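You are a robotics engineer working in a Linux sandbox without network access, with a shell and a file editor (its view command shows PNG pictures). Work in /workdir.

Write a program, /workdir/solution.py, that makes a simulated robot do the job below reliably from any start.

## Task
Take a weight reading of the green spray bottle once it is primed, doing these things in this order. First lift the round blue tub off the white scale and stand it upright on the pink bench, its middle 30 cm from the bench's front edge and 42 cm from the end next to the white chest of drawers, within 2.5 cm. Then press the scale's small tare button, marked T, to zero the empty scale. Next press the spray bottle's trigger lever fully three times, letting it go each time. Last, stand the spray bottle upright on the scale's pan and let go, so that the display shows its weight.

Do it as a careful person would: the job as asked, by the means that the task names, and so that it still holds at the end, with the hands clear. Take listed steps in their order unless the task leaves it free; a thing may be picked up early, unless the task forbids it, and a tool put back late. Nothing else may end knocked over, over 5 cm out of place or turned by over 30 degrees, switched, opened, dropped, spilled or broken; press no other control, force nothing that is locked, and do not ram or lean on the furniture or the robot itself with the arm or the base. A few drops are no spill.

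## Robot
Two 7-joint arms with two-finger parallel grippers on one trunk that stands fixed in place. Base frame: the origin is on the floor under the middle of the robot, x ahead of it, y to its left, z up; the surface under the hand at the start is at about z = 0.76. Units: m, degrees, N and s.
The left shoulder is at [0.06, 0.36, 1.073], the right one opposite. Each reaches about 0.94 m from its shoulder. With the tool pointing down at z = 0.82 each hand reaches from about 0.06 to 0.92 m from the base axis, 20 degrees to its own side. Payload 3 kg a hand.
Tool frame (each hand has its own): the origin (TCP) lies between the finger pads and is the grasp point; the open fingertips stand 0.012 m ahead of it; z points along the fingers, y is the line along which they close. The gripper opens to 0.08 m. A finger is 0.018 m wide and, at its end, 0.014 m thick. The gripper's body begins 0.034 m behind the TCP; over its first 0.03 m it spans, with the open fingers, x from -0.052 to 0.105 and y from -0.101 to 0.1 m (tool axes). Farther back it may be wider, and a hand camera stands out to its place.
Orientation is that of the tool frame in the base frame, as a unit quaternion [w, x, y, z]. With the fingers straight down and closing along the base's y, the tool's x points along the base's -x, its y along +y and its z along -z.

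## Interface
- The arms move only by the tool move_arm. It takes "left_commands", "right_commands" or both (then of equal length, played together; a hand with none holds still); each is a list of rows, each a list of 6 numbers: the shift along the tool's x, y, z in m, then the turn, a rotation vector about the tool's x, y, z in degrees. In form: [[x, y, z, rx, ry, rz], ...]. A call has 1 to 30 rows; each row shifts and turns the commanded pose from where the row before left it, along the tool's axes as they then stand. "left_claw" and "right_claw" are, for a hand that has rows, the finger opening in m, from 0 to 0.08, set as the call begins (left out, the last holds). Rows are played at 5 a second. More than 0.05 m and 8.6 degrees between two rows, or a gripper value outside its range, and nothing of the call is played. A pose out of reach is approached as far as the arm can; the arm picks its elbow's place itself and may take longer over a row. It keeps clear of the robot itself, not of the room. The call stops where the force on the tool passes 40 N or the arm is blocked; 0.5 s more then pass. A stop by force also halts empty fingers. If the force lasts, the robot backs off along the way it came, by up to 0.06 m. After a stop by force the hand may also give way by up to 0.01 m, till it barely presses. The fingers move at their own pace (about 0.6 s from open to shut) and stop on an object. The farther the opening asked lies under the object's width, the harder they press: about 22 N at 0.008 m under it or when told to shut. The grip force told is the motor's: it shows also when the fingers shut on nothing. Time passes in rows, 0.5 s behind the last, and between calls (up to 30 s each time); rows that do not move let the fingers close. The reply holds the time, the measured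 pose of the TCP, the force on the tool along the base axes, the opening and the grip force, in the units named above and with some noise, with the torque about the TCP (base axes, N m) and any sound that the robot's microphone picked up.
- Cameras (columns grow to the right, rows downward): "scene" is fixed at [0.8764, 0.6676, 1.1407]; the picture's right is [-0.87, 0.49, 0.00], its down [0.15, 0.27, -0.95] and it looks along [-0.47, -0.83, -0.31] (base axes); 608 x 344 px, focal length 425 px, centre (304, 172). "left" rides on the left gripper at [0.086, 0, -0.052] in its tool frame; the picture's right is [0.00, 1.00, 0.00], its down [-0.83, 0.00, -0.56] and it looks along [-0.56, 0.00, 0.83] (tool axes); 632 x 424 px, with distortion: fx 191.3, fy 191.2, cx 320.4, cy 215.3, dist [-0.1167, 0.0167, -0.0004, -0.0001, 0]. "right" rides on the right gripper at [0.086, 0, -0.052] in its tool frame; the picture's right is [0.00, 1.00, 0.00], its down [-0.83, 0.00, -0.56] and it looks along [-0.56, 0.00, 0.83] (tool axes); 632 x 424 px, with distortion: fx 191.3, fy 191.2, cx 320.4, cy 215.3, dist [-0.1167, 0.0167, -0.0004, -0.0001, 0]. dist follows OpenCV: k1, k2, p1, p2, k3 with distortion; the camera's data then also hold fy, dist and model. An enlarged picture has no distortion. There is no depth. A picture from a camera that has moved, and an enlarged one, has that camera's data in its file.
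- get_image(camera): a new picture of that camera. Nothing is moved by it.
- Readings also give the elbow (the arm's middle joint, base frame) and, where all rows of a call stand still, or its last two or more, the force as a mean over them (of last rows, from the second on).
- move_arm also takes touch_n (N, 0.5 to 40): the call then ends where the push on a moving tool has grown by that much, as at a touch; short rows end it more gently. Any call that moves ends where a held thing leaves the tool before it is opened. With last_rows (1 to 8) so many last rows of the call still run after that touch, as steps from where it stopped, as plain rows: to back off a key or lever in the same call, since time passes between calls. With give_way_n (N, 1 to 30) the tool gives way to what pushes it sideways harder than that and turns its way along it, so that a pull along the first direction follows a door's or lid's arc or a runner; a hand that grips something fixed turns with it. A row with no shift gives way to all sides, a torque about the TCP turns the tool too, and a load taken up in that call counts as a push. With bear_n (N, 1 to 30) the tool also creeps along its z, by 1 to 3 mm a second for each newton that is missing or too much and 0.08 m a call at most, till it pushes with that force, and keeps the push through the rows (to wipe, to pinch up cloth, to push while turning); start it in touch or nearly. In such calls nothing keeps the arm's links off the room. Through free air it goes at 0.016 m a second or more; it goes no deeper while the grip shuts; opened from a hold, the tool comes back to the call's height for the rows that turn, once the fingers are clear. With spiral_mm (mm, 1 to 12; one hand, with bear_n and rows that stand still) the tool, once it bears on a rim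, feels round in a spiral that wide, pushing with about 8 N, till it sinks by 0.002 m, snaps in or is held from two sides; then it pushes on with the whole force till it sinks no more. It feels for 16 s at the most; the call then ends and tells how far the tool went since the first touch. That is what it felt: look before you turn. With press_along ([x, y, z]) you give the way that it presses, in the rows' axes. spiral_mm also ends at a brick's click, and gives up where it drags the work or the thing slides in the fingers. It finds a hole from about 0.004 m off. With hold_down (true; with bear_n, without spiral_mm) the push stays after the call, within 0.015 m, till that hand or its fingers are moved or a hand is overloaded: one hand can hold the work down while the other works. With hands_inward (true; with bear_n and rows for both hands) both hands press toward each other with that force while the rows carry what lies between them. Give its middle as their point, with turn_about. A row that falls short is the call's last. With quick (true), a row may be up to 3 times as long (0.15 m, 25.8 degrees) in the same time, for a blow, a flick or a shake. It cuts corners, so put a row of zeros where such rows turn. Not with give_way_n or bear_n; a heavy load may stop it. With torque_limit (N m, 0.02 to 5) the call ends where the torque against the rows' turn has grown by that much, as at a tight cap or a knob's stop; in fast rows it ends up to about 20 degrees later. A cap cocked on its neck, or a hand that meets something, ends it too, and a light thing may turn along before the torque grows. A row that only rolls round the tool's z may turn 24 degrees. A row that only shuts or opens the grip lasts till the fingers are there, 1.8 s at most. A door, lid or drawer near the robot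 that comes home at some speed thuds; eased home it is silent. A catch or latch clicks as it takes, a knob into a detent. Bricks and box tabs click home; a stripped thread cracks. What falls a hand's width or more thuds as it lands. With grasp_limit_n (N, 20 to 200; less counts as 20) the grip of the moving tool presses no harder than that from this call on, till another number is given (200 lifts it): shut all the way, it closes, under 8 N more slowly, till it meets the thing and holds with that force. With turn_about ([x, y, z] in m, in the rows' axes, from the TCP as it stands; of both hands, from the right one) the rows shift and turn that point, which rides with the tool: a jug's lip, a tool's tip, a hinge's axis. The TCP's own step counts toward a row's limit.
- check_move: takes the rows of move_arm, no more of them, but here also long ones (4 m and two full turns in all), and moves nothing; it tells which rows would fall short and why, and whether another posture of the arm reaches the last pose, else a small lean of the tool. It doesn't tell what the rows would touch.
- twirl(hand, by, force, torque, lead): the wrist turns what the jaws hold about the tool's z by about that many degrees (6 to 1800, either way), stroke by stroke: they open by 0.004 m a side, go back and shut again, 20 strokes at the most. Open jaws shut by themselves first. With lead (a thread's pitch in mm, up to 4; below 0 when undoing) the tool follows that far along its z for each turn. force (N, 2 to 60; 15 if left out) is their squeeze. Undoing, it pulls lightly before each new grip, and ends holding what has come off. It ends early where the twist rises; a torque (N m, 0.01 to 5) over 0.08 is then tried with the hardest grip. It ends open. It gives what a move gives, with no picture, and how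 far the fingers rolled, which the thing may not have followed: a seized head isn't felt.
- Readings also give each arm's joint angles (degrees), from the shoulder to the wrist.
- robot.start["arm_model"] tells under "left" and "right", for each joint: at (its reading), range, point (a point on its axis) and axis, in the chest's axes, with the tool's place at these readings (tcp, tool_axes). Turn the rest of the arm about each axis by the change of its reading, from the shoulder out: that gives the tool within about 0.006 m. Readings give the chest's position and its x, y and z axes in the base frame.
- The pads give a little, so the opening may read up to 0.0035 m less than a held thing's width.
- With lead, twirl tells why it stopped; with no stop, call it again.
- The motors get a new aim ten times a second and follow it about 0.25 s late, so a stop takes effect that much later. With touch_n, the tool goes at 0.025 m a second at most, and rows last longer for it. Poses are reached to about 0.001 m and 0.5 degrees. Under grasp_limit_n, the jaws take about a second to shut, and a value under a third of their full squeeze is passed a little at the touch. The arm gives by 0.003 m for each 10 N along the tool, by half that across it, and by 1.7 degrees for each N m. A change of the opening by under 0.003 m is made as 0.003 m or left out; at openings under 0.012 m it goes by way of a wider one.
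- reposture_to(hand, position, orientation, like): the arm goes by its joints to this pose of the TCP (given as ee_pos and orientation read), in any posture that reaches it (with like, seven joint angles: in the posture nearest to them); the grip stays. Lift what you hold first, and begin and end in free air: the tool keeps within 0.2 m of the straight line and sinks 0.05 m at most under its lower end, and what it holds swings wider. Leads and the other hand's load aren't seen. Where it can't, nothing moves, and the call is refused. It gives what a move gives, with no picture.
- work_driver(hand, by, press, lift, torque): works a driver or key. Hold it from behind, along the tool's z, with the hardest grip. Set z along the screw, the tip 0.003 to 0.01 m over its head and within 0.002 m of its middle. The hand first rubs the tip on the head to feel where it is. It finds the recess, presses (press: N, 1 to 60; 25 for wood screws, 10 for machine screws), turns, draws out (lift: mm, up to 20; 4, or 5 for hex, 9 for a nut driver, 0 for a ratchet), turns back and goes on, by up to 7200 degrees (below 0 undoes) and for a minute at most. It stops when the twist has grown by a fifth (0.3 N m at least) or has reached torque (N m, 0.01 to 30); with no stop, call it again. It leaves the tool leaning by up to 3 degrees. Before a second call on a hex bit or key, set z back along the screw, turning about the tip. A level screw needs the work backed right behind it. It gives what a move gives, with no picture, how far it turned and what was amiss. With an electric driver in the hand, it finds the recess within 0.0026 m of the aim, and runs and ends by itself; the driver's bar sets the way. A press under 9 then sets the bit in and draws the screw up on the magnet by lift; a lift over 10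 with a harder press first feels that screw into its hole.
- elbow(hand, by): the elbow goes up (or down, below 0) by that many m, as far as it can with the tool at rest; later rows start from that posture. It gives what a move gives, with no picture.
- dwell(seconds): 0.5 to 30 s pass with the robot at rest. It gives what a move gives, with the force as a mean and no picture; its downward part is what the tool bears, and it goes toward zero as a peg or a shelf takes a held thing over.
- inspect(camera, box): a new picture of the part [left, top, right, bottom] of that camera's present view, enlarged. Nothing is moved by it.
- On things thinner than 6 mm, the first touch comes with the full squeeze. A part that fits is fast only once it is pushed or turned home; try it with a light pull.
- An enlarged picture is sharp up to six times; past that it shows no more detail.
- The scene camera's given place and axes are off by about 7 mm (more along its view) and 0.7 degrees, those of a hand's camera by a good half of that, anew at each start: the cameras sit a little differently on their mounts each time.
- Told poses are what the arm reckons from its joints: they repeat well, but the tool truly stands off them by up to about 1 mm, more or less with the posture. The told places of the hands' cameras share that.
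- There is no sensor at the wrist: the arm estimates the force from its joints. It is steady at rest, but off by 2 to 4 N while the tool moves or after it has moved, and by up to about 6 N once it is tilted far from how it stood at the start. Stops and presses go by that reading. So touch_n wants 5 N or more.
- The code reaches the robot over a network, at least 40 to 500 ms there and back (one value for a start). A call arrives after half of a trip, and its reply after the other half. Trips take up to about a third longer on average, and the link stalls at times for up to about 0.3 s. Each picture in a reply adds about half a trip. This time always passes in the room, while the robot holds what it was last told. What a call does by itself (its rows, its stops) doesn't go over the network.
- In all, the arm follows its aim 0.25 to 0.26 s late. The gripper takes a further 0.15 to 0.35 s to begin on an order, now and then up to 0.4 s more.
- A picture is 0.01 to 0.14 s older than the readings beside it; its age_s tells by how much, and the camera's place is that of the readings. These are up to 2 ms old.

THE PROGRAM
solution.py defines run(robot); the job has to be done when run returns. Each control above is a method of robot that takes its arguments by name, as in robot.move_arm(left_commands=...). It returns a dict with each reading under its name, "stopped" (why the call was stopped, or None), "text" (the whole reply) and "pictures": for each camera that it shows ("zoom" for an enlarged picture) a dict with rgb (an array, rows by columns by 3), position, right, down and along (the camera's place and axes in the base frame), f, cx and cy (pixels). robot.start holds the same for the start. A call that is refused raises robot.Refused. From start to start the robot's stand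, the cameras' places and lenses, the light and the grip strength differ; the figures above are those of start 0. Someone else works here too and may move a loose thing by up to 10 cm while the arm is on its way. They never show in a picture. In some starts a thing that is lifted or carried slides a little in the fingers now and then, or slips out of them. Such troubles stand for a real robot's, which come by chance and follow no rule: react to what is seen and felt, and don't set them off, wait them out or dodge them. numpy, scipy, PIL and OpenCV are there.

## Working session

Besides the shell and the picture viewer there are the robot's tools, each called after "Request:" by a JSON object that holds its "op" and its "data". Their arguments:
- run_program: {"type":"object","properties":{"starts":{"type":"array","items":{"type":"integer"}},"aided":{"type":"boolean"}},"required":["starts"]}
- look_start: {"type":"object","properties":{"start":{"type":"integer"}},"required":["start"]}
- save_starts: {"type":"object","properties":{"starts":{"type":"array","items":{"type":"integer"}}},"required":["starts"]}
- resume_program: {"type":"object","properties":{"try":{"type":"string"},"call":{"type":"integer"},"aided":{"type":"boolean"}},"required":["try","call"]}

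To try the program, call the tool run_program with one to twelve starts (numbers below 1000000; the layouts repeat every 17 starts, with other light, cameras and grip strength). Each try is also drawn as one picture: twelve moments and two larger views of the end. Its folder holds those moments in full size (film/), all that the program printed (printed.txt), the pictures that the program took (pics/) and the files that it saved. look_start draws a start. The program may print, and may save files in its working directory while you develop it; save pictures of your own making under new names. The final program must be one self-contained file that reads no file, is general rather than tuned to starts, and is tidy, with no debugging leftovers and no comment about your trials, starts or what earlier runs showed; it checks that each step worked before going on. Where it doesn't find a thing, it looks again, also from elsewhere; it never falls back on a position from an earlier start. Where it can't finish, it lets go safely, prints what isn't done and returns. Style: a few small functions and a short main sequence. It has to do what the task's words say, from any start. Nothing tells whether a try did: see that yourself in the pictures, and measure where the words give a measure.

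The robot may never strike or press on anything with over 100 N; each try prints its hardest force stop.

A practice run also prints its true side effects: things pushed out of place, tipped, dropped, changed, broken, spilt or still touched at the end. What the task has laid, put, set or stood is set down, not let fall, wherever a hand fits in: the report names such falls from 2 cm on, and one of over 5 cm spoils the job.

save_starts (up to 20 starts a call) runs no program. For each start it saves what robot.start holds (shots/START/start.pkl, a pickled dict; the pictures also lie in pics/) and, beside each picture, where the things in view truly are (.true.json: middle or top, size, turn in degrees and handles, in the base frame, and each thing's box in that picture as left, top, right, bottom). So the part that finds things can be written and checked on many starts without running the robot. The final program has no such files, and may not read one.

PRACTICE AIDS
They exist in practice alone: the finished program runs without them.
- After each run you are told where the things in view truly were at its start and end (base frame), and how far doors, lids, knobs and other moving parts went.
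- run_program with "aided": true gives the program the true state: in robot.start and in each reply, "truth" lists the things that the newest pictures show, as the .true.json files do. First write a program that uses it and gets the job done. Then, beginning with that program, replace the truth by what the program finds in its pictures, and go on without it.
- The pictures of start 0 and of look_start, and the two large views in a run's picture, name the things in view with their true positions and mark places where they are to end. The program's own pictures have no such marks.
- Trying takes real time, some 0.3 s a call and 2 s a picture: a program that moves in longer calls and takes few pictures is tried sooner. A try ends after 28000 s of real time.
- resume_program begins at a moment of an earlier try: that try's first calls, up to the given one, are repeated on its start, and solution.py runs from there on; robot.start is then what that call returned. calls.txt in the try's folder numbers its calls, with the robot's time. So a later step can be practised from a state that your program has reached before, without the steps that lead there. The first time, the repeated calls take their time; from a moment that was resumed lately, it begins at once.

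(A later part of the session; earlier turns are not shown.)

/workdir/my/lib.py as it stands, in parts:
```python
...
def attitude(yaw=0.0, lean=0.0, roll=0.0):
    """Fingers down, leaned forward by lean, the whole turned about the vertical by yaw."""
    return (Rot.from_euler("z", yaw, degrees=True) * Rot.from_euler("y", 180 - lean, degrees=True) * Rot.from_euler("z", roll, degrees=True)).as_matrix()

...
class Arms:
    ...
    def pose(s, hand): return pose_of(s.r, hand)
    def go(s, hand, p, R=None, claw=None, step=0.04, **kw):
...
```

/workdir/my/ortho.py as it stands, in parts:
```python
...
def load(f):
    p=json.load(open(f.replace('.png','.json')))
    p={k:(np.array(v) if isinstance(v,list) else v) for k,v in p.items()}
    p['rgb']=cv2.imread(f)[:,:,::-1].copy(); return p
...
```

View /workdir/my/m.png

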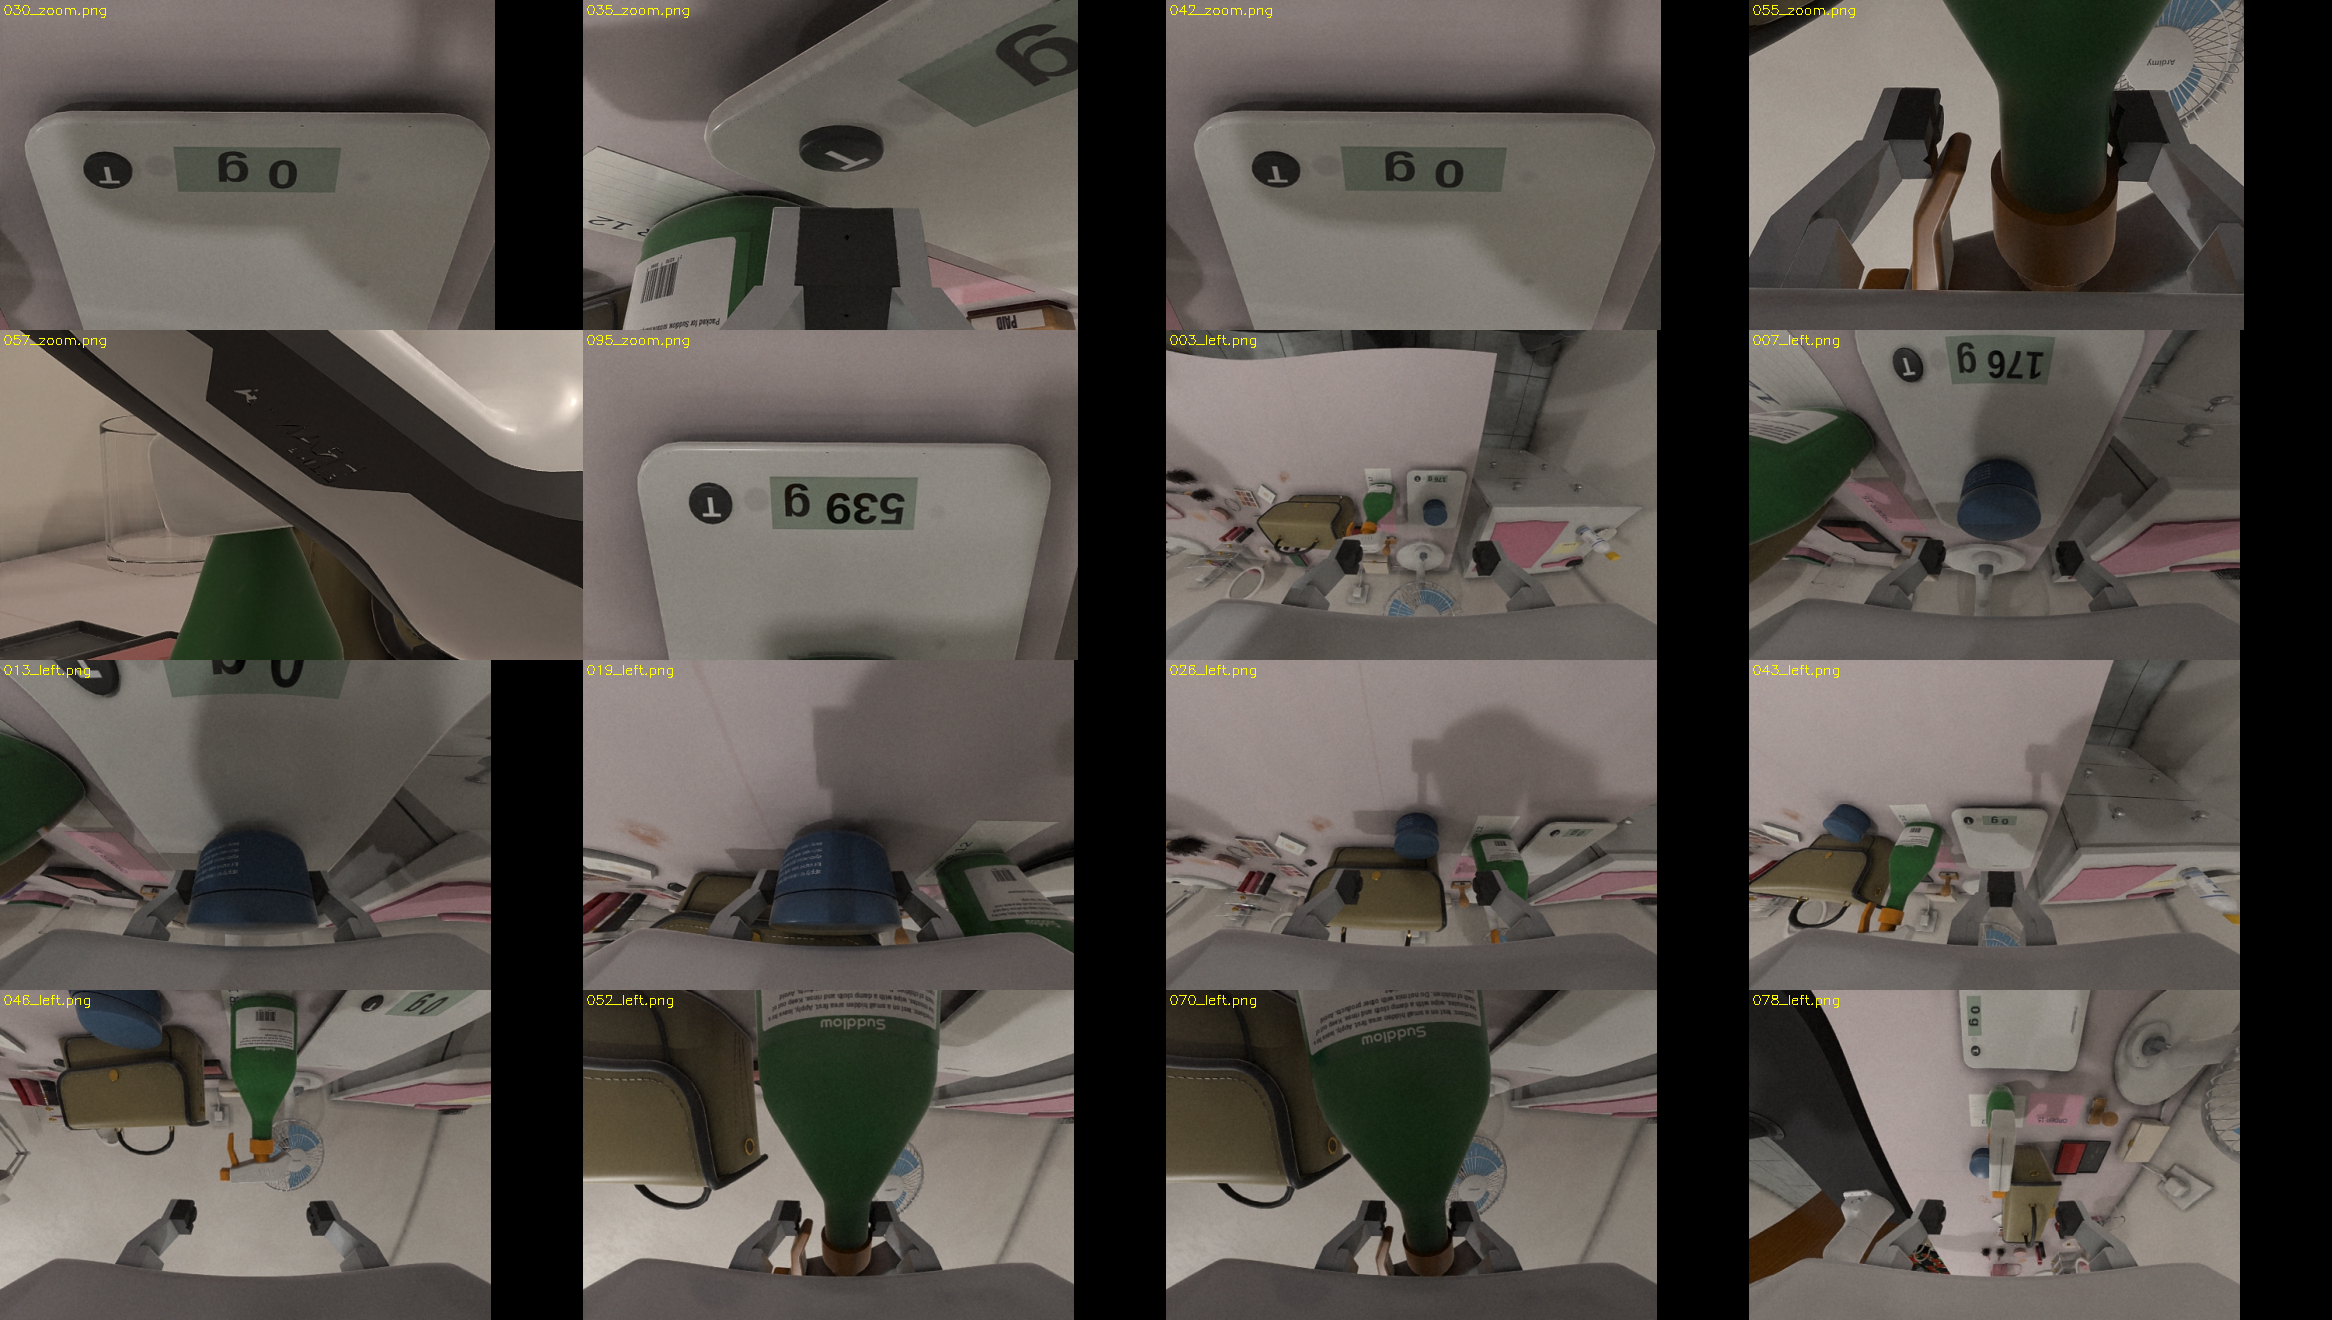

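```bash
cd /workdir; cat > my/kin.py <<'E'
import pickle,numpy as np,sys
sys.path.insert(0,'/workdir/my')
from lib import *
from scipy.optimize import least_squares
M=pickle.load(open('/workdir/shots/0/start.pkl','rb'))['arm_model']
def fk(hand,q):
    m=M[hand]; R=np.eye(3); t=np.zeros(3); pts=[]
    for i in range(7):
        p=np.array(m['point'][i]); a=np.array(m['axis'][i]); a/=np.linalg.norm(a)
        pts.append(R@p+t+[0,0,1.073])
        Ri=Rot.from_rotvec(a*(q[i]-m['at'][i]),degrees=True).as_matrix()
        t=t+R@(p-Ri@p); R=R@Ri
    return R@np.array(m['tcp'])+t+[0,0,1.073], R@np.array(m['tool_axes']).T, pts
def ik(hand,p,R,q0,w=1e-5):
    rg=np.array(M[hand]['range'])
    def f(q):
        a,B,_=fk(hand,q)
        return np.r_[a-p,0.3*Rot.from_matrix(B.T@R).as_rotvec(),w*(q-q0)]
    s=least_squares(f,np.clip(q0,rg[:,0]+1,rg[:,1]-1),bounds=(rg[:,0],rg[:,1]))
    return s.x,np.linalg.norm(s.fun[:6])
if __name__=='__main__':
    rng=np.random.default_rng(0)
    for hand in ('left','right'):
      rg=np.array(M[hand]['range'])
      for lean in (60,80):
        for roll in (0,180):
          for p in ([0.57,0.034,0.92],[0.44,-0.016,0.93]):
            S=[]
            for k in range(25):
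                q0=rng.uniform(rg[:,0],rg[:,1])*0.6+0.4*np.array(M[hand]['at'])
                q,e=ik(hand,np.array(p),attitude(0,lean,roll),q0)
                if e<1e-3:
                    mg=np.min(np.minimum(q-rg[:,0],rg[:,1]-q))
                    S.append((fk(hand,q)[2][3][2]+0.003*min(mg,25),q,mg,fk(hand,q)[2]))
            S.sort(key=lambda s:-s[0])
            print(hand,lean,roll,p,len(S))
            for s in S[:2]: print('     ',s[1].round(0),'margin',round(s[2]),'elbow',s[3][3].round(2),'wrist',s[3][4].round(2))
E
python3 my/kin.py
```

```text
left 60 0 [0.57, 0.034, 0.92] 25
      [  72.   21.  -37.  127. -117.   27. -209.] margin 0 elbow [0.16 0.21 1.34] wrist [0.43 0.08 1.09]
      [  72.   21.  -37.  127. -117.   27. -209.] margin 0 elbow [0.16 0.21 1.34] wrist [0.43 0.08 1.09]
left 60 0 [0.44, -0.016, 0.93] 20
      [136.  61. -76. 149.   8.  -7.  73.] margin 25 elbow [-0.09  0.1   1.21] wrist [0.25 0.07 1.01]
      [136.  61. -75. 149.  10.  -7.  72.] margin 25 elbow [-0.09  0.1   1.21] wrist [0.25 0.07 1.01]
left 60 180 [0.57, 0.034, 0.92] 23
      [  32.   17.    5.  128. -119.   37.  -36.] margin 45 elbow [0.2  0.26 1.35] wrist [0.43 0.09 1.08]
      [  28.   17.   10.  129. -119.   38.  -37.] margin 45 elbow [0.2  0.27 1.35] wrist [0.43 0.09 1.08]
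left 60 180 [0.44, -0.016, 0.93] 24
      [  48.    8.    6.  140. -103.   47.  -37.] margin 34 elbow [0.14 0.26 1.37] wrist [0.3  0.04 1.09]
      [  37.    8.   17.  140. -104.   48.  -37.] margin 34 elbow [0.14 0.27 1.37] wrist [0.3  0.04 1.09]
left 80 0 [0.57, 0.034, 0.92] 25
      [  50.   20.   -7.  132. -129.   59. -199.] margin 10 elbow [0.19 0.22 1.34] wrist [0.38 0.06 1.04]
      [  49.   20.   -6.  132. -130.   59. -200.] margin 9 elbow [0.19 0.23 1.34] wrist [0.38 0.06 1.04]
left 80 0 [0.44, -0.016, 0.93] 25
      [  87.   16.  -27.  141. -110.   63. -201.] margin 8 elbow [0.1  0.21 1.36] wrist [0.25 0.02 1.05]
      [  48.   14.   13.  142. -114.   72. -204.] margin 5 elbow [0.15 0.23 1.36] wrist [0.25 0.02 1.05]
left 80 180 [0.57, 0.034, 0.92] 11
      [  39.   20.    3.  133. -131.   62.  -21.] margin 33 elbow [0.2  0.24 1.34] wrist [0.38 0.07 1.04]
      [  36.   20.    6.  133. -131.   62.  -22.] margin 33 elbow [0.21 0.24 1.34] wrist [0.38 0.07 1.04]
left 80 180 [0.44, -0.016, 0.93] 22
      [  57.   14.    3.  142. -113.   70.  -23.] margin 32 elbow [0.14 0.23 1.36] wrist [0.25 0.02 1.05]
      [  56.   14.    5.  142. -113.   70.  -23.] margin 32 elbow [0.14 0.23 1.36] wrist [0.25 0.02 1.05]
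right 60 0 [0.57, 0.034, 0.92] 23
      [109.  62. -68. 130.   9. -11.  65.] margin 22 elbow [ 0.04 -0.06  1.19] wrist [ 0.37 -0.05  0.99]
      [109.  62. -65. 129.  22. -11.  53.] margin 22 elbow [ 0.04 -0.06  1.19] wrist [ 0.36 -0.04  0.98]
right 60 0 [0.44, -0.016, 0.93] 24
      [ 127.   22.  -78.  143. -101.   26. -209.] margin 0 elbow [ 0.04 -0.21  1.36] wrist [ 0.3  -0.06  1.1 ]
      [ 127.   22.  -78.  143. -101.   26. -209.] margin 0 elbow [ 0.04 -0.21  1.36] wrist [ 0.3  -0.06  1.1 ]
right 60 180 [0.57, 0.034, 0.92] 24
      [  40.   22.    3.  120. -109.   39.  -42.] margin 54 elbow [ 0.21 -0.23  1.33] wrist [ 0.42 -0.02  1.08]
      [  45.   22.   -2.  120. -109.   38.  -41.] margin 54 elbow [ 0.2  -0.22  1.33] wrist [ 0.42 -0.02  1.08]
right 60 180 [0.44, -0.016, 0.93] 22
      [  52.    5.   -1.  144. -107.   45.  -35.] margin 30 elbow [ 0.13 -0.28  1.38] wrist [ 0.3  -0.07  1.1 ]
      [  53.    5.   -2.  144. -107.   45.  -35.] margin 30 elbow [ 0.13 -0.28  1.38] wrist [ 0.3  -0.07  1.1 ]
right 80 0 [0.57, 0.034, 0.92] 24
      [  83.   32.  -37.  122. -116.   47. -198.] margin 11 elbow [ 0.14 -0.15  1.31] wrist [0.38 0.01 1.04]
      [  52.   26.   -4.  123. -122.   60. -205.] margin 4 elbow [ 0.2  -0.2   1.32] wrist [ 0.38 -0.    1.03]
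right 80 0 [0.44, -0.016, 0.93] 22
      [  67.   11.   -8.  146. -115.   68. -200.] margin 9 elbow [ 0.13 -0.24  1.37] wrist [ 0.25 -0.05  1.05]
      [   7.   17.   51.  147. -121.   79. -206.] margin 3 elbow [ 0.19 -0.28  1.36] wrist [ 0.25 -0.05  1.04]
right 80 180 [0.57, 0.034, 0.92] 19
      [  51.   26.   -4.  123. -122.   60.  -25.] margin 42 elbow [ 0.2  -0.2   1.32] wrist [ 0.38 -0.    1.03]
      [  62.   27.  -14.  123. -121.   56.  -23.] margin 43 elbow [ 0.18 -0.18  1.32] wrist [ 0.38 -0.    1.04]
right 80 180 [0.44, -0.016, 0.93] 16
      [  59.   11.   -0.  146. -116.   69.  -21.] margin 28 elbow [ 0.13 -0.24  1.37] wrist [ 0.25 -0.05  1.05]
      [  60.   11.   -1.  146. -116.   69.  -21.] margin 28 elbow [ 0.13 -0.24  1.37] wrist [ 0.25 -0.05  1.05]
```

```bash
cd /workdir; ls runs/004_start3/pics | head -12; cat > my/e4.py <<'E'
SEEN = {}
def look(robot, A, tag, want=None):
    for cam in ("left", "scene", "right"):
        r = robot.get_image(camera=cam)
        th = r["truth"]["things"] if isinstance(r["truth"], dict) else r["truth"]
        for t in th:
            n = t["name"]
            if n == "index card" or n in ("makeup brush", "nail polish bottle cap", "nail polish bottle"): continue
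            c = np.array(t.get("centre", t.get("top")))
            if n in SEEN and np.linalg.norm(c - SEEN[n][0]) > 0.004 and "lid" not in n and "trigger" not in n:
                print("  MOVED", tag, A.r["t"], n, SEEN[n][0], "->", c, t.get("yaw"), t.get("tilt"))
            SEEN[n] = (c, t)
        if want is None or any(t["name"] == want for t in th): break
    return SEEN[want][1] if want else None

def bottle(robot, A, tag):
    t = look(robot, A, tag, "water spray bottle")
    a = np.radians(t["yaw"]); back = np.array([np.cos(a), np.sin(a), 0])
    p = np.array(t["centre"]) + 0.0083 * back; p[2] = t["foot_top_z"][0]
    print("  bottle", tag, p.round(4), t["yaw"], t["tilt"], "trigger", SEEN.get("water spray bottle trigger", (0, {}))[1].get("now"))
    return p, t["yaw"], back

def heard(r):
    return [l for l in r["text"].splitlines() if l.startswith("heard")]

def run(robot):
    A = Arms(robot); L = "left"
    for t in robot.start["truth"]: SEEN[t["name"]] = (np.array(t.get("centre", t.get("top"))), t)
    sc = SEEN["kitchen scale"][0]
    goal = sc + [-0.08, -0.31, 0]
    A.go("right", [0.42, -0.52, 1.12])
    A.go(L, [0.45, 0.12, 1.12], attitude(0, -20))
    tub = np.array(look(robot, A, "survey", "hair mask tub")["centre"])
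    R = attitude(0, 15)
    A.go(L, [tub[0] - 0.03, tub[1], 1.05], R)
    look(robot, A, "over tub")
    for i in range(3):
        A.go(L, [tub[0] - 0.015, tub[1], 0.86], R)
        new = np.array(look(robot, A, "near tub", "hair mask tub")["centre"])
        d = np.linalg.norm(new - tub); tub = new
        if d < 0.002: break
    g = tub + [0, 0, 0.002]
    A.go(L, g, R, step=0.005, touch_n=8)
    look(robot, A, "round tub")
    A.go(L, g, R, claw=0.0)
    A.go(L, [g[0], g[1], 0.813], R, step=0.005)
    look(robot, A, "lifted")
    x = goal[0] - 0.07
    A.go(L, [x, tub[1], 0.813], R, step=0.02); look(robot, A, "carry1")
    A.go(L, [x, goal[1], 0.798], R, step=0.02); look(robot, A, "carry2")
    A.go(L, [goal[0], goal[1], 0.798], R, step=0.01, touch_n=8); look(robot, A, "carry3")
    A.go(L, [goal[0], goal[1], 0.778], R, step=0.0015, touch_n=6)
    p = A.pose(L)[0]
    A.go(L, p, R, claw=0.08)
    A.go(L, p + [-0.015, 0, 0.06], R, step=0.02); look(robot, A, "placed")
    A.go(L, [x, p[1], 1.05], attitude(0, 0))
    A.go(L, [x, sc[1], 1.05], attitude(0, 0))
    b = np.array(look(robot, A, "scale", "kitchen scale tare button")["handles"][0])
    R = attitude(-70, 12)
    A.go(L, [b[0] - 0.01, b[1] + 0.04, 1.05], R, claw=0.0)
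    A.go(L, b + [0, 0, 0.01] - 0.05 * R[:, 2], R)
    b = np.array(look(robot, A, "button", "kitchen scale tare button")["handles"][0])
    tip = -0.011 * R[:, 2] + [0, 0, 0.002]
    A.go(L, b + tip + [0, 0, 0.008], R, step=0.02)
    r = A.go(L, b + tip + [0, 0, -0.008], R, step=0.001, touch_n=8); print(heard(r))
    A.go(L, b + tip + [0, 0.005, 0.03], R, step=0.01)
    A.go(L, [b[0] - 0.01, b[1] + 0.04, 1.05], R)
    bt, yaw, back = bottle(robot, A, "after tare")
    A.go(L, [0.42, bt[1] + 0.05, 1.08], attitude(-90, 0), claw=0.08)
    bottle(robot, A, "turn")
    A.go(L, [0.44, bt[1], 1.03], attitude(-60, 55, 110))
    for i in range(3):
        R = attitude(yaw - 90, 80, 180)
        g = bt - 0.015 * back + [0, 0, 0.158]
        A.go(L, g - 0.10 * R[:, 2], R)
        new, yaw, back = bottle(robot, A, "before")
        d = np.linalg.norm(new - bt); bt = new
        if d < 0.002: break
    A.go(L, g - 0.05 * R[:, 2], R); bottle(robot, A, "nearer")
    A.go(L, g, R, step=0.005, touch_n=8)
    for i in range(3):
        bt, yaw, back = bottle(robot, A, "press %d" % i)
        rear = bt + 0.0168 * back + [0, 0, 0.158]
        for w, c in ((0.066, 0.064), (0.058, 0.057), (0.052, 0.050), (0.048, 0.042)):
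            r = A.go(L, rear - w / 2 * back, R, claw=c); print(heard(r))
        bottle(robot, A, "pressed")
        for w, c in ((0.053, 0.053), (0.060, 0.060), (0.064, 0.074)):
            r = A.go(L, rear - w / 2 * back, R, claw=c); print(heard(r))
    bt, yaw, back = bottle(robot, A, "primed")
    A.go(L, g - 0.07 * R[:, 2], R)
    A.go(L, [g[0] - 0.08, g[1], 1.06], attitude(-60, 55, 110), claw=0.08)
    R = attitude(yaw - 180, 0)
    A.go(L, [bt[0], bt[1], 1.06], R)
    bt, yaw, back = bottle(robot, A, "above")
    R = attitude(yaw - 180, 0)
    A.go(L, [bt[0], bt[1], 1.02], R)
    bottle(robot, A, "above2")
    A.go(L, [bt[0], bt[1], 0.966], R, step=0.005, touch_n=8)
    A.go(L, [bt[0], bt[1], 0.966], R, claw=0.0)
    A.go(L, [bt[0], bt[1], 0.994], R, step=0.005); bottle(robot, A, "lifted")
    pan = SEEN["kitchen scale pan"][0]
    A.go(L, [pan[0], pan[1], 0.994], R, step=0.015); bottle(robot, A, "carried")
    A.go(L, [pan[0], pan[1], 0.975], R, step=0.0015, touch_n=7)
    p = A.pose(L)[0]
    A.go(L, p, R, claw=0.08)
    A.go(L, p + [0, 0, 0.08], R); bottle(robot, A, "placed")
    A.go(L, [x, sc[1], 1.08], attitude(0, 0)); bottle(robot, A, "end")
E
cat my/lib.py my/e4.py > solution.py
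```

```text
000_left.json
000_left.png
000_right.json
000_right.png
000_scene.json
000_scene.png
003_left.json
003_left.png
007_left.json
007_left.png
013_left.json
013_left.png
```

Request:
{"op": "run_program", "data": {"starts": [2], "aided": true}}

```text
start 2: the program ran to its end; ended at 140 s after 87 calls; force stops 0; side effects: spray tipped; spray trigger was pressed out of turn; water spray bottle was let fall 4 cm into its place; picture: runs/005_start2/film.png
truly, at the start (base frame, m): hair mask tub middle [0.578, 0.16, 0.799], turned 90.0 degrees; packing bench top [0.7, -0.48, 0.76], turned 90.0 degrees; kitchen scale tare button middle [0.474, 0.105, 0.779], slid to -0.0 (shut 0.0, open 0.002); water spray bottle trigger middle [0.52, -0.039, 0.941], turned to -0.0 degrees (shut 0.0, open 20.0); water spray bottle middle [0.52, -0.009, 0.873], turned 90.0 degrees; kitchen scale pan top [0.578, 0.16, 0.778], turned -90.0 degrees; olive handbag flap middle [0.568, -0.22, 0.888], turned to -0.0 degrees (shut 0.0, open 150.0); desk fan vanes middle [0.829, 0.13, 1.025], turned to -0.0 degrees (shut 0.0, open 180.0); hair mask tub lid middle [0.578, 0.16, 0.817], turned 90.0 degrees; olive handbag middle [0.59, -0.22, 0.83], turned -90.0 degrees; kitchen scale middle [0.56, 0.16, 0.769], turned -90.0 degrees; desk fan speed dial middle [0.8, 0.134, 0.807], turned to 0.0 degrees (shut 0.0, open 120.0); desk fan middle [0.87, 0.124, 0.959], turned -98.0 degrees; index card middle [0.515, -0.01, 0.76], turned 180.0 degrees; index card middle [0.65, -0.01, 0.76], turned -180.0 degrees; ink pad middle [0.755, -0.14, 0.768], turned -90.0 degrees
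truly, at the end (base frame, m): hair mask tub middle [0.479, -0.151, 0.781], turned 90.0 degrees; packing bench top [0.7, -0.48, 0.76], turned 90.0 degrees; kitchen scale tare button middle [0.474, 0.105, 0.779], slid to -0.0 (shut 0.0, open 0.002); water spray bottle trigger middle [0.537, -0.119, 0.913], turned to -0.0 degrees (shut 0.0, open 20.0); water spray bottle middle [0.522, -0.07, 0.859], turned 43.0 degrees; kitchen scale pan top [0.578, 0.16, 0.778], turned -90.0 degrees; kitchen scale middle [0.56, 0.16, 0.769], turned -90.0 degrees; nude eyeshadow palette lid middle [0.56, -0.54, 0.771], turned to -0.0 degrees (shut 0.0, open 120.0); index card middle [0.515, -0.009, 0.76], turned -180.0 degrees; nude eyeshadow palette middle [0.56, -0.54, 0.764], turned -98.0 degrees; highlighter box middle [0.54, -0.43, 0.764], turned -48.0 degrees; olive handbag flap middle [0.572, -0.225, 0.888], turned to -0.0 degrees (shut 0.0, open 150.0); binder clip lever middle [0.624, -0.431, 0.768], turned to -0.0 degrees (shut 0.0, open 41.0); thin bangle middle [0.595, -0.645, 0.762], turned 120.0 degrees; desk fan vanes middle [0.829, 0.13, 1.025], turned to -0.0 degrees (shut 0.0, open 180.0); makeup brush middle [0.47, -0.79, 0.776], turned 94.0 degrees
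truly, parts that move: kitchen scale tare button slides from 0 (shut) to 2 (open) mm: -0 at the start, -0 to 1.5 on the way, -0 at the end; water spray bottle trigger turns from 0 (shut) to 20 (open) degrees: -0 at the start, -0 to 20 on the way, -0 at the end; olive handbag flap turns from 0 (shut) to 150 (open) degrees: -0 at the start, -0 to -0 on the way, -0 at the end; desk fan vanes turns from 0 (shut) to 180 (open) degrees: -0 at the start, -0 to -0 on the way, -0 at the end; desk fan speed dial turns from 0 (shut) to 120 (open) degrees: 0 at the start, 0 to 0 on the way, 0 at the end; nude eyeshadow palette lid turns from 0 (shut) to 120 (open) degrees: -0 at the start, -0 to -0 on the way, -0 at the end; binder clip lever turns from 0 (shut) to 41 (open) degrees: -0 at the start, -0 to -0 on the way, -0 at the end
, -14.8, -144.4] t 105.9
left at [ 0.4409 -0.0155  1.0599] err [ 0.0009  0.0002 -0.0001] rot 0.3 F [-1.3, 0.8, -2.4] w 0.08 0.0 q [115.8, -23.4, -71.8, 154.8, 4.8, -19.9, -140.8] t 109.5
left at [ 0.5203 -0.0185  1.0597] err [ 0.0006  0.0013 -0.0003] rot 0.3 F [0.2, -1.4, -0.4] w 0.08 0.1 q [29.6, 8.8, 10.3, 109.1, -1.8, 62.1, -40.6] t 113.9
  MOVED above 113.9 water spray bottle [ 0.521 -0.028  0.873] -> [ 0.536 -0.083  0.867] 45.0 36
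  MOVED above 113.9 olive handbag flap [ 0.568 -0.22   0.888] -> [ 0.572 -0.225  0.888] None None
  MOVED above 113.9 olive handbag [ 0.59 -0.22  0.83] -> [ 0.593 -0.225  0.83 ] -91.0 0
  bottle above [ 0.5419 -0.0771  0.753 ] 45.0 36 trigger -0.0
left at [ 0.5414 -0.0774  1.0206] err [-0.0005 -0.0003  0.0006] rot 0.6 F [-0.6, -0.8, -2.3] w 0.08 0.0 q [31.4, 20.9, 12.4, 98.1, -4.9, 62.0, -89.8] t 116.5
  bottle above2 [ 0.5419 -0.0771  0.753 ] 45.0 36 trigger -0.0
left at [ 0.5423 -0.0766  0.965 ] err [ 0.0004  0.0005 -0.001 ] rot 0.3 F [0.0, 0.2, -0.8] w 0.08 0.1 q [31.2, 24.2, 12.2, 101.9, -5.8, 54.6, -89.1] t 120.0
left at [ 0.5419 -0.0772  0.9661] err [ 0.     -0.0001  0.0001] rot 0.6 F [-0.8, -0.5, -1.6] w 0.0 16.7 q [31.6, 24.0, 12.0, 102.2, -6.6, 54.2, -88.4] t 121.5
left at [ 0.542  -0.077   0.9932] err [ 0.0001  0.0001 -0.0008] rot 0.3 F [-0.2, -2.3, -4.0] w 0.0 16.8 q [31.0, 22.2, 12.6, 100.6, -5.6, 57.6, -89.1] t 123.6
  MOVED lifted 123.6 water spray bottle [ 0.536 -0.083  0.867] -> [ 0.522 -0.07   0.859] 43.0 43
  bottle lifted [ 0.5281 -0.0643  0.753 ] 43.0 43 trigger -0.0
left at [0.5787 0.1597 0.9947] err [ 0.0007 -0.0003  0.0007] rot 0.5 F [-0.1, -1.4, -2.4] w 0.0 16.5 q [14.8, 6.5, 6.4, 122.2, -0.6, 51.7, -113.5] t 128.0
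  bottle carried [ 0.5281 -0.0643  0.753 ] 43.0 43 trigger -0.0
left at [0.5789 0.1601 0.9748] err [ 0.0009  0.0001 -0.0002] rot 0.2 F [-0.4, -3.2, 0.8] w 0.0 16.9 q [14.9, 8.1, 6.3, 123.4, -1.5, 48.6, -112.9] t 132.1
left at [0.5789 0.1601 0.9749] err [0.     0.     0.0001] rot 0.2 F [-0.4, -3.2, 0.7] w 0.08 0.1 q [14.9, 8.1, 6.3, 123.4, -1.4, 48.6, -112.9] t 133.6
left at [0.5788 0.1602 1.0552] err [-0.0001  0.0001  0.0004] rot 0.2 F [-0.3, -2.4, -1.6] w 0.08 0.0 q [14.5, 2.3, 6.7, 118.1, -0.5, 59.6, -113.5] t 134.8
  bottle placed [ 0.5281 -0.0643  0.753 ] 43.0 43 trigger -0.0
left at [0.4099 0.1609 1.0801] err [-0.0001  0.0009  0.0001] rot 0.4 F [0.9, -0.4, -1.4] w 0.08 0.0 q [10.2, -27.3, 17.8, 143.6, 9.4, 62.7, 22.0] t 139.4
  bottle end [ 0.5281 -0.0643  0.753 ] 43.0 43 trigger -0.0
```

```bash
cd /workdir; d=$(ls -d runs/* | tail -1); cut -c1-200 $d/printed.txt | sed 's/ err \[[^]]*\]//' | grep -v '^\[\]'
```

```text
right at [ 0.4194 -0.5197  1.1204] rot 0.3 F [-0.7, 1.7, -0.3] w 0.08 0.0 q [0.3, -31.5, -21.0, 140.2, -11.3, 69.9, -14.0] t 2.9
left at [0.4495 0.1202 1.1202] rot 0.4 F [-0.1, -0.7, -0.7] w 0.08 0.0 q [13.9, -6.6, 13.2, 116.4, 10.1, 88.2, 24.5] t 5.1
left at [0.5478 0.16   1.0508] rot 0.6 F [-0.7, -1.6, -0.4] w 0.08 0.0 q [10.1, -8.3, 13.1, 135.4, -5.9, 39.0, 27.9] t 7.4
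left at [0.5633 0.1604 0.8591] rot 0.3 F [-2.0, -0.6, 0.5] w 0.08 0.1 q [12.3, 17.0, 6.9, 136.8, -30.4, 13.8, 47.4] t 9.7
left at [0.5776 0.1607 0.8008] rot 0.3 F [-1.9, 1.1, -1.4] w 0.08 0.0 q [17.2, 27.3, 0.3, 131.8, -36.1, 8.1, 52.6] t 13.3
left at [0.5787 0.1594 0.8013] rot 0.4 F [0.6, 0.6, -1.3] w 0.0718 21.1 q [16.1, 27.3, 1.5, 131.7, -35.1, 8.2, 51.6] t 15.7
left at [0.578  0.1601 0.8122] rot 0.2 F [-1.7, 0.0, -4.6] w 0.0718 20.9 q [16.0, 25.5, 1.7, 132.5, -34.9, 9.0, 51.4] t 17.1
  MOVED lifted 17.1 hair mask tub [0.578 0.16  0.799] -> [0.577 0.159 0.81 ] 90.0 0
left at [0.4099 0.1597 0.8132] rot 0.3 F [-1.7, -0.7, -4.9] w 0.0718 21.1 q [50.4, 13.1, -28.9, 154.7, -66.5, -0.3, 89.4] t 20.1
  MOVED carry1 20.1 hair mask tub [0.577 0.159 0.81 ] -> [0.409 0.159 0.811] 90.0 1
left at [ 0.4112 -0.1503  0.7984] rot 0.3 F [-0.5, -1.4, -2.8] w 0.0718 20.5 q [53.8, 34.6, 2.0, 115.1, -33.0, 25.1, 84.9] t 24.6
  MOVED carry2 24.6 hair mask tub [0.409 0.159 0.811] -> [ 0.41  -0.151  0.796] 90.0 0
left at [ 0.4802 -0.1504  0.798 ] rot 0.3 F [0.8, -1.0, -1.6] w 0.0718 21.4 q [48.1, 39.5, 3.1, 106.5, -30.1, 27.5, 76.5] t 28.7
  MOVED carry3 28.7 hair mask tub [ 0.41  -0.151  0.796] -> [ 0.479 -0.151  0.796] 90.0 0
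STOP stopped in row 13 (left hand): the force on the tool changed by as much as was asked; the commanded pose now lies on the row's line, as far along as the tool got
left at [ 0.4805 -0.1502  0.7831] rot 0.4 F [-2.1, 0.5, -0.2] w 0.0718 21.0 q [48.5, 41.4, 2.5, 105.8, -30.5, 26.1, 77.0] t 32.6
left at [ 0.4804 -0.1504  0.783 ] rot 0.5 F [-1.7, -0.4, -0.7] w 0.08 0.0 q [48.9, 41.5, 2.2, 105.5, -30.7, 26.9, 77.2] t 34.1
left at [ 0.4652 -0.1498  0.8426] rot 0.6 F [0.9, 0.5, -2.5] w 0.08 0.0 q [48.5, 33.0, 4.2, 109.9, -28.8, 31.0, 75.4] t 35.8
  MOVED placed 35.8 hair mask tub [ 0.479 -0.151  0.796] -> [ 0.479 -0.151  0.781] 90.0 0
left at [ 0.4102 -0.1496  1.0504] rot 0.3 F [-1.1, -1.1, -1.9] w 0.08 0.0 q [40.5, 13.4, 16.3, 104.8, -4.2, 62.1, 58.2] t 38.3
left at [0.4093 0.1601 1.0498] rot 0.3 F [-2.1, -1.2, -2.2] w 0.08 0.1 q [26.8, -24.1, 2.7, 146.9, 1.6, 57.2, 28.5] t 40.7
left at [0.4642 0.1451 1.0499] rot 0.4 F [-2.5, -1.3, -0.7] w 0.0 16.3 q [39.2, -18.5, -13.2, 143.9, 5.5, 45.8, -47.2] t 43.8
left at [0.47   0.1147 0.8405] rot 0.3 F [-1.6, -0.2, 0.5] w 0.0 16.7 q [44.6, 13.2, -10.5, 145.0, 38.4, 15.4, -72.0] t 45.8
left at [0.473  0.1064 0.8019] rot 0.1 F [-2.0, 0.3, -1.0] w 0.0 16.6 q [40.5, 20.5, -4.6, 141.4, 46.4, 11.6, -78.6] t 47.5
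STOP stopped in row 14 (left hand): the force on the tool changed by as much as was asked; the commanded pose now lies on the row's line, as far along as the tool got
left at [0.4739 0.1066 0.7925] rot 0.1 F [-1.5, -1.4, 3.0] w 0.0 16.7 q [39.1, 22.2, -2.9, 140.6, 48.1, 10.6, -80.4] t 51.2
['heard: click']
left at [0.4721 0.1117 0.8223] rot 0.4 F [-1.5, -0.3, -0.5] w 0.0 16.0 q [42.5, 16.6, -7.5, 143.6, 41.6, 13.0, -74.7] t 52.8
left at [0.4646 0.1452 1.0506] rot 0.3 F [-2.1, -0.8, -1.2] w 0.0 16.6 q [41.4, -18.8, -15.3, 144.1, 4.8, 45.3, -46.5] t 54.9
  bottle after tare [ 5.2e-01 -7.0e-04  7.6e-01] 90.0 0 trigger -0.0
left at [0.4196 0.0489 1.08  ] rot 0.4 F [1.3, -1.0, -1.7] w 0.08 0.1 q [47.3, -12.6, -6.1, 131.2, -1.6, 61.7, -47.6] t 56.8
  bottle turn [ 5.2e-01 -7.0e-04  7.6e-01] 90.0 0 trigger -0.0
left at [ 4.4020e-01 -1.0000e-04  1.0302e+00] rot 0.4 F [0.5, 0.6, -0.9] w 0.08 0.0 q [121.3, -16.4, -88.0, 155.6, -26.6, -25.7, -114.6] t 60.6
left at [ 0.4361 -0.005   1.0079] rot 55.1 F [0.1, 0.0, -1.0] w 0.08 0.1 q [119.8, 4.8, -75.1, 157.6, 0.1, -32.7, -125.2] t 62.1
  bottle before [ 5.2e-01 -7.0e-04  7.6e-01] 90.0 0 trigger -0.0
left at [ 0.4372 -0.0056  1.0059] rot 52.9 F [-1.0, 1.8, -2.3] w 0.08 0.0 q [124.0, 9.6, -79.6, 157.3, -2.2, -32.9, -120.9] t 63.7
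  bottle nearer [ 5.2e-01 -7.0e-04  7.6e-01] 90.0 0 trigger -0.0
left at [ 0.4399 -0.0057  1.0041] rot 51.3 F [-1.7, 1.8, -2.6] w 0.08 0.1 q [124.6, 13.4, -80.9, 156.8, -4.7, -32.9, -116.9] t 65.3
  bottle press 0 [ 5.2e-01 -7.0e-04  7.6e-01] 90.0 0 trigger -0.0
left at [ 0.4438 -0.0059  1.0009] rot 48.7 F [-1.7, 1.1, -1.5] w 0.0639 0.1 q [123.8, 17.1, -79.4, 156.3, -3.1, -33.2, -116.2] t 67.3
left at [ 0.4483 -0.0057  0.9968] rot 45.0 F [-1.8, 0.8, -2.4] w 0.0569 0.2 q [124.7, 23.7, -80.4, 155.6, -4.5, -32.9, -111.7] t 68.8
left at [ 0.5196 -0.0098  0.9176] rot 0.3 F [-1.6, 1.1, -2.7] w 0.0499 0.1 q [126.4, 90.2, -70.3, 139.4, 22.6, -14.6, -100.2] t 70.9
left at [ 0.5197 -0.0082  0.9176] rot 0.3 F [-1.8, 1.1, -2.6] w 0.042 0.3 q [126.6, 90.9, -70.2, 139.6, 23.0, -14.8, -99.7] t 72.6
  MOVED pressed 72.6 water spray bottle [ 0.52  -0.009  0.873] -> [ 0.532 -0.01   0.874] 95.0 6
  bottle pressed [ 0.5313 -0.0017  0.759 ] 95.0 6 trigger -0.0
left at [ 0.5206 -0.0103  0.918 ] rot 0.4 F [-3.4, 0.8, -2.5] w 0.0529 0.1 q [126.3, 90.6, -70.4, 139.2, 22.5, -14.5, -100.2] t 74.6
left at [ 0.5194 -0.0137  0.9181] rot 0.3 F [-2.0, 2.8, -1.7] w 0.0598 0.0 q [126.7, 91.0, -70.4, 138.9, 22.9, -14.0, -99.7] t 76.1
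left at [ 0.5204 -0.016   0.918 ] rot 0.3 F [-1.5, 3.5, -2.6] w 0.074 0.1 q [126.6, 91.1, -70.6, 138.4, 22.8, -13.7, -99.7] t 77.6
  MOVED press 1 77.6 water spray bottle [ 0.532 -0.01   0.874] -> [ 0.52  -0.011  0.873] 98.0 0
  bottle press 1 [ 0.5188 -0.0028  0.76  ] 98.0 0 trigger -0.0
left at [ 0.5211 -0.0184  0.9182] rot 0.6 F [-1.3, 3.0, -0.5] w 0.0642 0.6 q [126.6, 91.0, -70.8, 137.9, 22.5, -12.5, -100.0] t 79.6
left at [ 0.5206 -0.0156  0.9175] rot 0.3 F [-0.5, 1.9, -0.8] w 0.0589 6.3 q [126.4, 90.6, -70.5, 138.5, 22.4, -13.9, -99.9] t 81.2
left at [ 0.5199 -0.0118  0.9184] rot 0.5 F [-1.5, -0.8, -2.8] w 0.0529 8.5 q [126.5, 90.6, -70.4, 139.2, 22.6, -14.6, -99.5] t 82.7
['heard: click']
left at [ 0.5202 -0.0096  0.918 ] rot 0.6 F [-0.3, 1.3, -0.1] w 0.0488 20.6 q [126.8, 91.2, -70.5, 139.2, 22.4, -13.8, -99.7] t 84.3
  bottle pressed [ 0.5196 -0.0048  0.76  ] 100.0 2 trigger 20.0
left at [ 0.5198 -0.0122  0.9177] rot 0.3 F [-0.9, 2.4, -1.6] w 0.0554 6.9 q [126.5, 90.6, -70.4, 139.2, 22.3, -14.6, -99.6] t 86.3
left at [ 0.5213 -0.0161  0.9186] rot 0.4 F [-2.4, 3.3, -2.7] w 0.0612 4.6 q [126.5, 90.9, -70.8, 138.3, 22.2, -13.1, -99.7] t 87.8
left at [ 0.5207 -0.0182  0.9184] rot 0.6 F [-1.2, 0.5, -2.5] w 0.0744 0.7 q [126.3, 90.5, -70.7, 138.2, 22.2, -13.9, -99.5] t 89.4
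  MOVED press 2 89.4 water spray bottle [ 0.521 -0.013  0.874] -> [ 0.521 -0.02   0.874] 98.0 1
  bottle press 2 [ 0.5198 -0.0118  0.76  ] 98.0 1 trigger -0.0
left at [ 0.5219 -0.0277  0.9175] rot 0.3 F [-0.4, 1.6, -2.6] w 0.0645 0.0 q [126.4, 91.4, -71.1, 136.7, 21.9, -12.2, -99.6] t 91.3
left at [ 0.5215 -0.0237  0.9179] rot 0.4 F [-1.8, 2.2, -0.9] w 0.0591 6.6 q [126.7, 91.7, -71.1, 137.1, 22.1, -11.9, -99.3] t 92.8
left at [ 0.5215 -0.021   0.9178] rot 0.4 F [-1.4, 1.7, -2.0] w 0.0532 8.4 q [126.5, 91.3, -70.9, 137.6, 22.1, -12.5, -99.1] t 94.3
['heard: click']
left at [ 0.5204 -0.0188  0.918 ] rot 0.4 F [-0.5, 3.2, -1.3] w 0.0483 19.6 q [126.5, 90.9, -70.8, 138.2, 22.0, -13.6, -99.2] t 96.6
  bottle pressed [ 0.5206 -0.0148  0.76  ] 100.0 3 trigger 20.0
left at [ 0.5211 -0.0215  0.9185] rot 0.5 F [-1.3, 1.2, -2.9] w 0.055 7.3 q [126.6, 91.6, -71.0, 137.7, 22.1, -13.1, -99.0] t 98.5
left at [ 0.5214 -0.025   0.9193] rot 0.4 F [-1.9, 0.9, -0.1] w 0.0618 3.6 q [126.5, 90.8, -71.3, 137.1, 21.5, -11.9, -99.5] t 100.0
left at [ 0.5221 -0.0272  0.9168] rot 0.4 F [-2.3, 0.6, -0.1] w 0.074 0.2 q [126.4, 91.5, -71.1, 136.6, 21.9, -11.7, -98.9] t 102.3
  MOVED primed 102.3 water spray bottle [ 0.522 -0.023  0.875] -> [ 0.521 -0.028  0.873] 99.0 1
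  bottle primed [ 0.5197 -0.0198  0.76  ] 99.0 1 trigger -0.0
STOP stopped in row 2 (left hand): the arm was blocked (arm near the robot's body); the commanded pose is now the measured one
left at [ 0.5071 -0.0264  0.9211] rot 1.1 F [-2.4, 1.6, -1.9] w 0.074 1.0 q [125.1, 86.5, -63.1, 131.1, 67.6, -14.8, -144.4] t 105.9
left at [ 0.4409 -0.0155  1.0599] rot 0.3 F [-1.3, 0.8, -2.4] w 0.08 0.0 q [115.8, -23.4, -71.8, 154.8, 4.8, -19.9, -140.8] t 109.5
left at [ 0.5203 -0.0185  1.0597] rot 0.3 F [0.2, -1.4, -0.4] w 0.08 0.1 q [29.6, 8.8, 10.3, 109.1, -1.8, 62.1, -40.6] t 113.9
  MOVED above 113.9 water spray bottle [ 0.521 -0.028  0.873] -> [ 0.536 -0.083  0.867] 45.0 36
  MOVED above 113.9 olive handbag flap [ 0.568 -0.22   0.888] -> [ 0.572 -0.225  0.888] None None
  MOVED above 113.9 olive handbag [ 0.59 -0.22  0.83] -> [ 0.593 -0.225  0.83 ] -91.0 0
  bottle above [ 0.5419 -0.0771  0.753 ] 45.0 36 trigger -0.0
left at [ 0.5414 -0.0774  1.0206] rot 0.6 F [-0.6, -0.8, -2.3] w 0.08 0.0 q [31.4, 20.9, 12.4, 98.1, -4.9, 62.0, -89.8] t 116.5
  bottle above2 [ 0.5419 -0.0771  0.753 ] 45.0 36 trigger -0.0
left at [ 0.5423 -0.0766  0.965 ] rot 0.3 F [0.0, 0.2, -0.8] w 0.08 0.1 q [31.2, 24.2, 12.2, 101.9, -5.8, 54.6, -89.1] t 120.0
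left at [ 0.5419 -0.0772  0.9661] rot 0.6 F [-0.8, -0.5, -1.6] w 0.0 16.7 q [31.6, 24.0, 12.0, 102.2, -6.6, 54.2, -88.4] t 121.5
left at [ 0.542  -0.077   0.9932] rot 0.3 F [-0.2, -2.3, -4.0] w 0.0 16.8 q [31.0, 22.2, 12.6, 100.6, -5.6, 57.6, -89.1] t 123.6
  MOVED lifted 123.6 water spray bottle [ 0.536 -0.083  0.867] -> [ 0.522 -0.07   0.859] 43.0 43
  bottle lifted [ 0.5281 -0.0643  0.753 ] 43.0 43 trigger -0.0
left at [0.5787 0.1597 0.9947] rot 0.5 F [-0.1, -1.4, -2.4] w 0.0 16.5 q [14.8, 6.5, 6.4, 122.2, -0.6, 51.7, -113.5] t 128.0
  bottle carried [ 0.5281 -0.0643  0.753 ] 43.0 43 trigger -0.0
left at [0.5789 0.1601 0.9748] rot 0.2 F [-0.4, -3.2, 0.8] w 0.0 16.9 q [14.9, 8.1, 6.3, 123.4, -1.5, 48.6, -112.9] t 132.1
left at [0.5789 0.1601 0.9749] rot 0.2 F [-0.4, -3.2, 0.7] w 0.08 0.1 q [14.9, 8.1, 6.3, 123.4, -1.4, 48.6, -112.9] t 133.6
left at [0.5788 0.1602 1.0552] rot 0.2 F [-0.3, -2.4, -1.6] w 0.08 0.0 q [14.5, 2.3, 6.7, 118.1, -0.5, 59.6, -113.5] t 134.8
  bottle placed [ 0.5281 -0.0643  0.753 ] 43.0 43 trigger -0.0
left at [0.4099 0.1609 1.0801] rot 0.4 F [0.9, -0.4, -1.4] w 0.08 0.0 q [10.2, -27.3, 17.8, 143.6, 9.4, 62.7, 22.0] t 139.4
  bottle end [ 0.5281 -0.0643  0.753 ] 43.0 43 trigger -0.0
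```

```bash
cd /workdir; python3 - <<'E'
s=open('my/e4.py').read()
i=s.index('    A.go(L, [0.42, bt[1] + 0.05, 1.08]')
head=s[:i]
open('my/e4head.py','w').write(head[:head.index('def run')])
E
cat >> my/lib.py <<'E'
def repose(A, hand, p, R, like):
    x, y, z, w = Rot.from_matrix(R).as_quat()
    A.r = A.robot.reposture_to(hand=hand, position=[float(v) for v in p], orientation=[float(v) for v in (w, x, y, z)], like=like)
    print("repose", A.pose(hand)[0], A.r[hand + "_joint angles"], A.r["stopped"], A.r["t"])
E
cat > my/e5.py <<'E'
def run(robot):
    A = Arms(robot); L = "left"
    bt, yaw, back = bottle(robot, A, "after tare")
    A.go(L, [0.42, bt[1] + 0.05, 1.17], attitude(-60, 0), claw=0.08)
    R = attitude(yaw - 90, 80, 180)
    repose(A, L, [0.44, bt[1], 1.15], R, [45, 10, 3, 135, -120, 65, -25])
    g = bt - 0.015 * back + [0, 0, 0.158]
    A.go(L, g - 0.10 * R[:, 2], R)
    bottle(robot, A, "before")
    A.go(L, g - 0.05 * R[:, 2], R); bottle(robot, A, "nearer")
    A.go(L, g, R, step=0.005, touch_n=8)
    bottle(robot, A, "in")
E
cat my/lib.py my/e4head.py my/e5.py > solution.py; sed -n '38,46p' runs/005_start2/calls.txt
```

```text
38 62.4 s get_image
39 63.7 s move_arm
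40 64.0 s get_image
41 65.3 s move_arm
42 65.6 s get_image
43 67.3 s move_arm
44 68.8 s move_arm
45 70.9 s move_arm
46 72.6 s move_arm
```

```bash
cd /workdir; sed -n '28,36p' runs/005_start2/calls.txt
```

```text
28 46.2 s get_image
29 47.5 s move_arm
30 51.2 s move_arm
31 52.8 s move_arm
32 54.9 s move_arm
33 55.2 s get_image
34 56.8 s move_arm
35 57.1 s get_image
36 60.6 s move_arm
```

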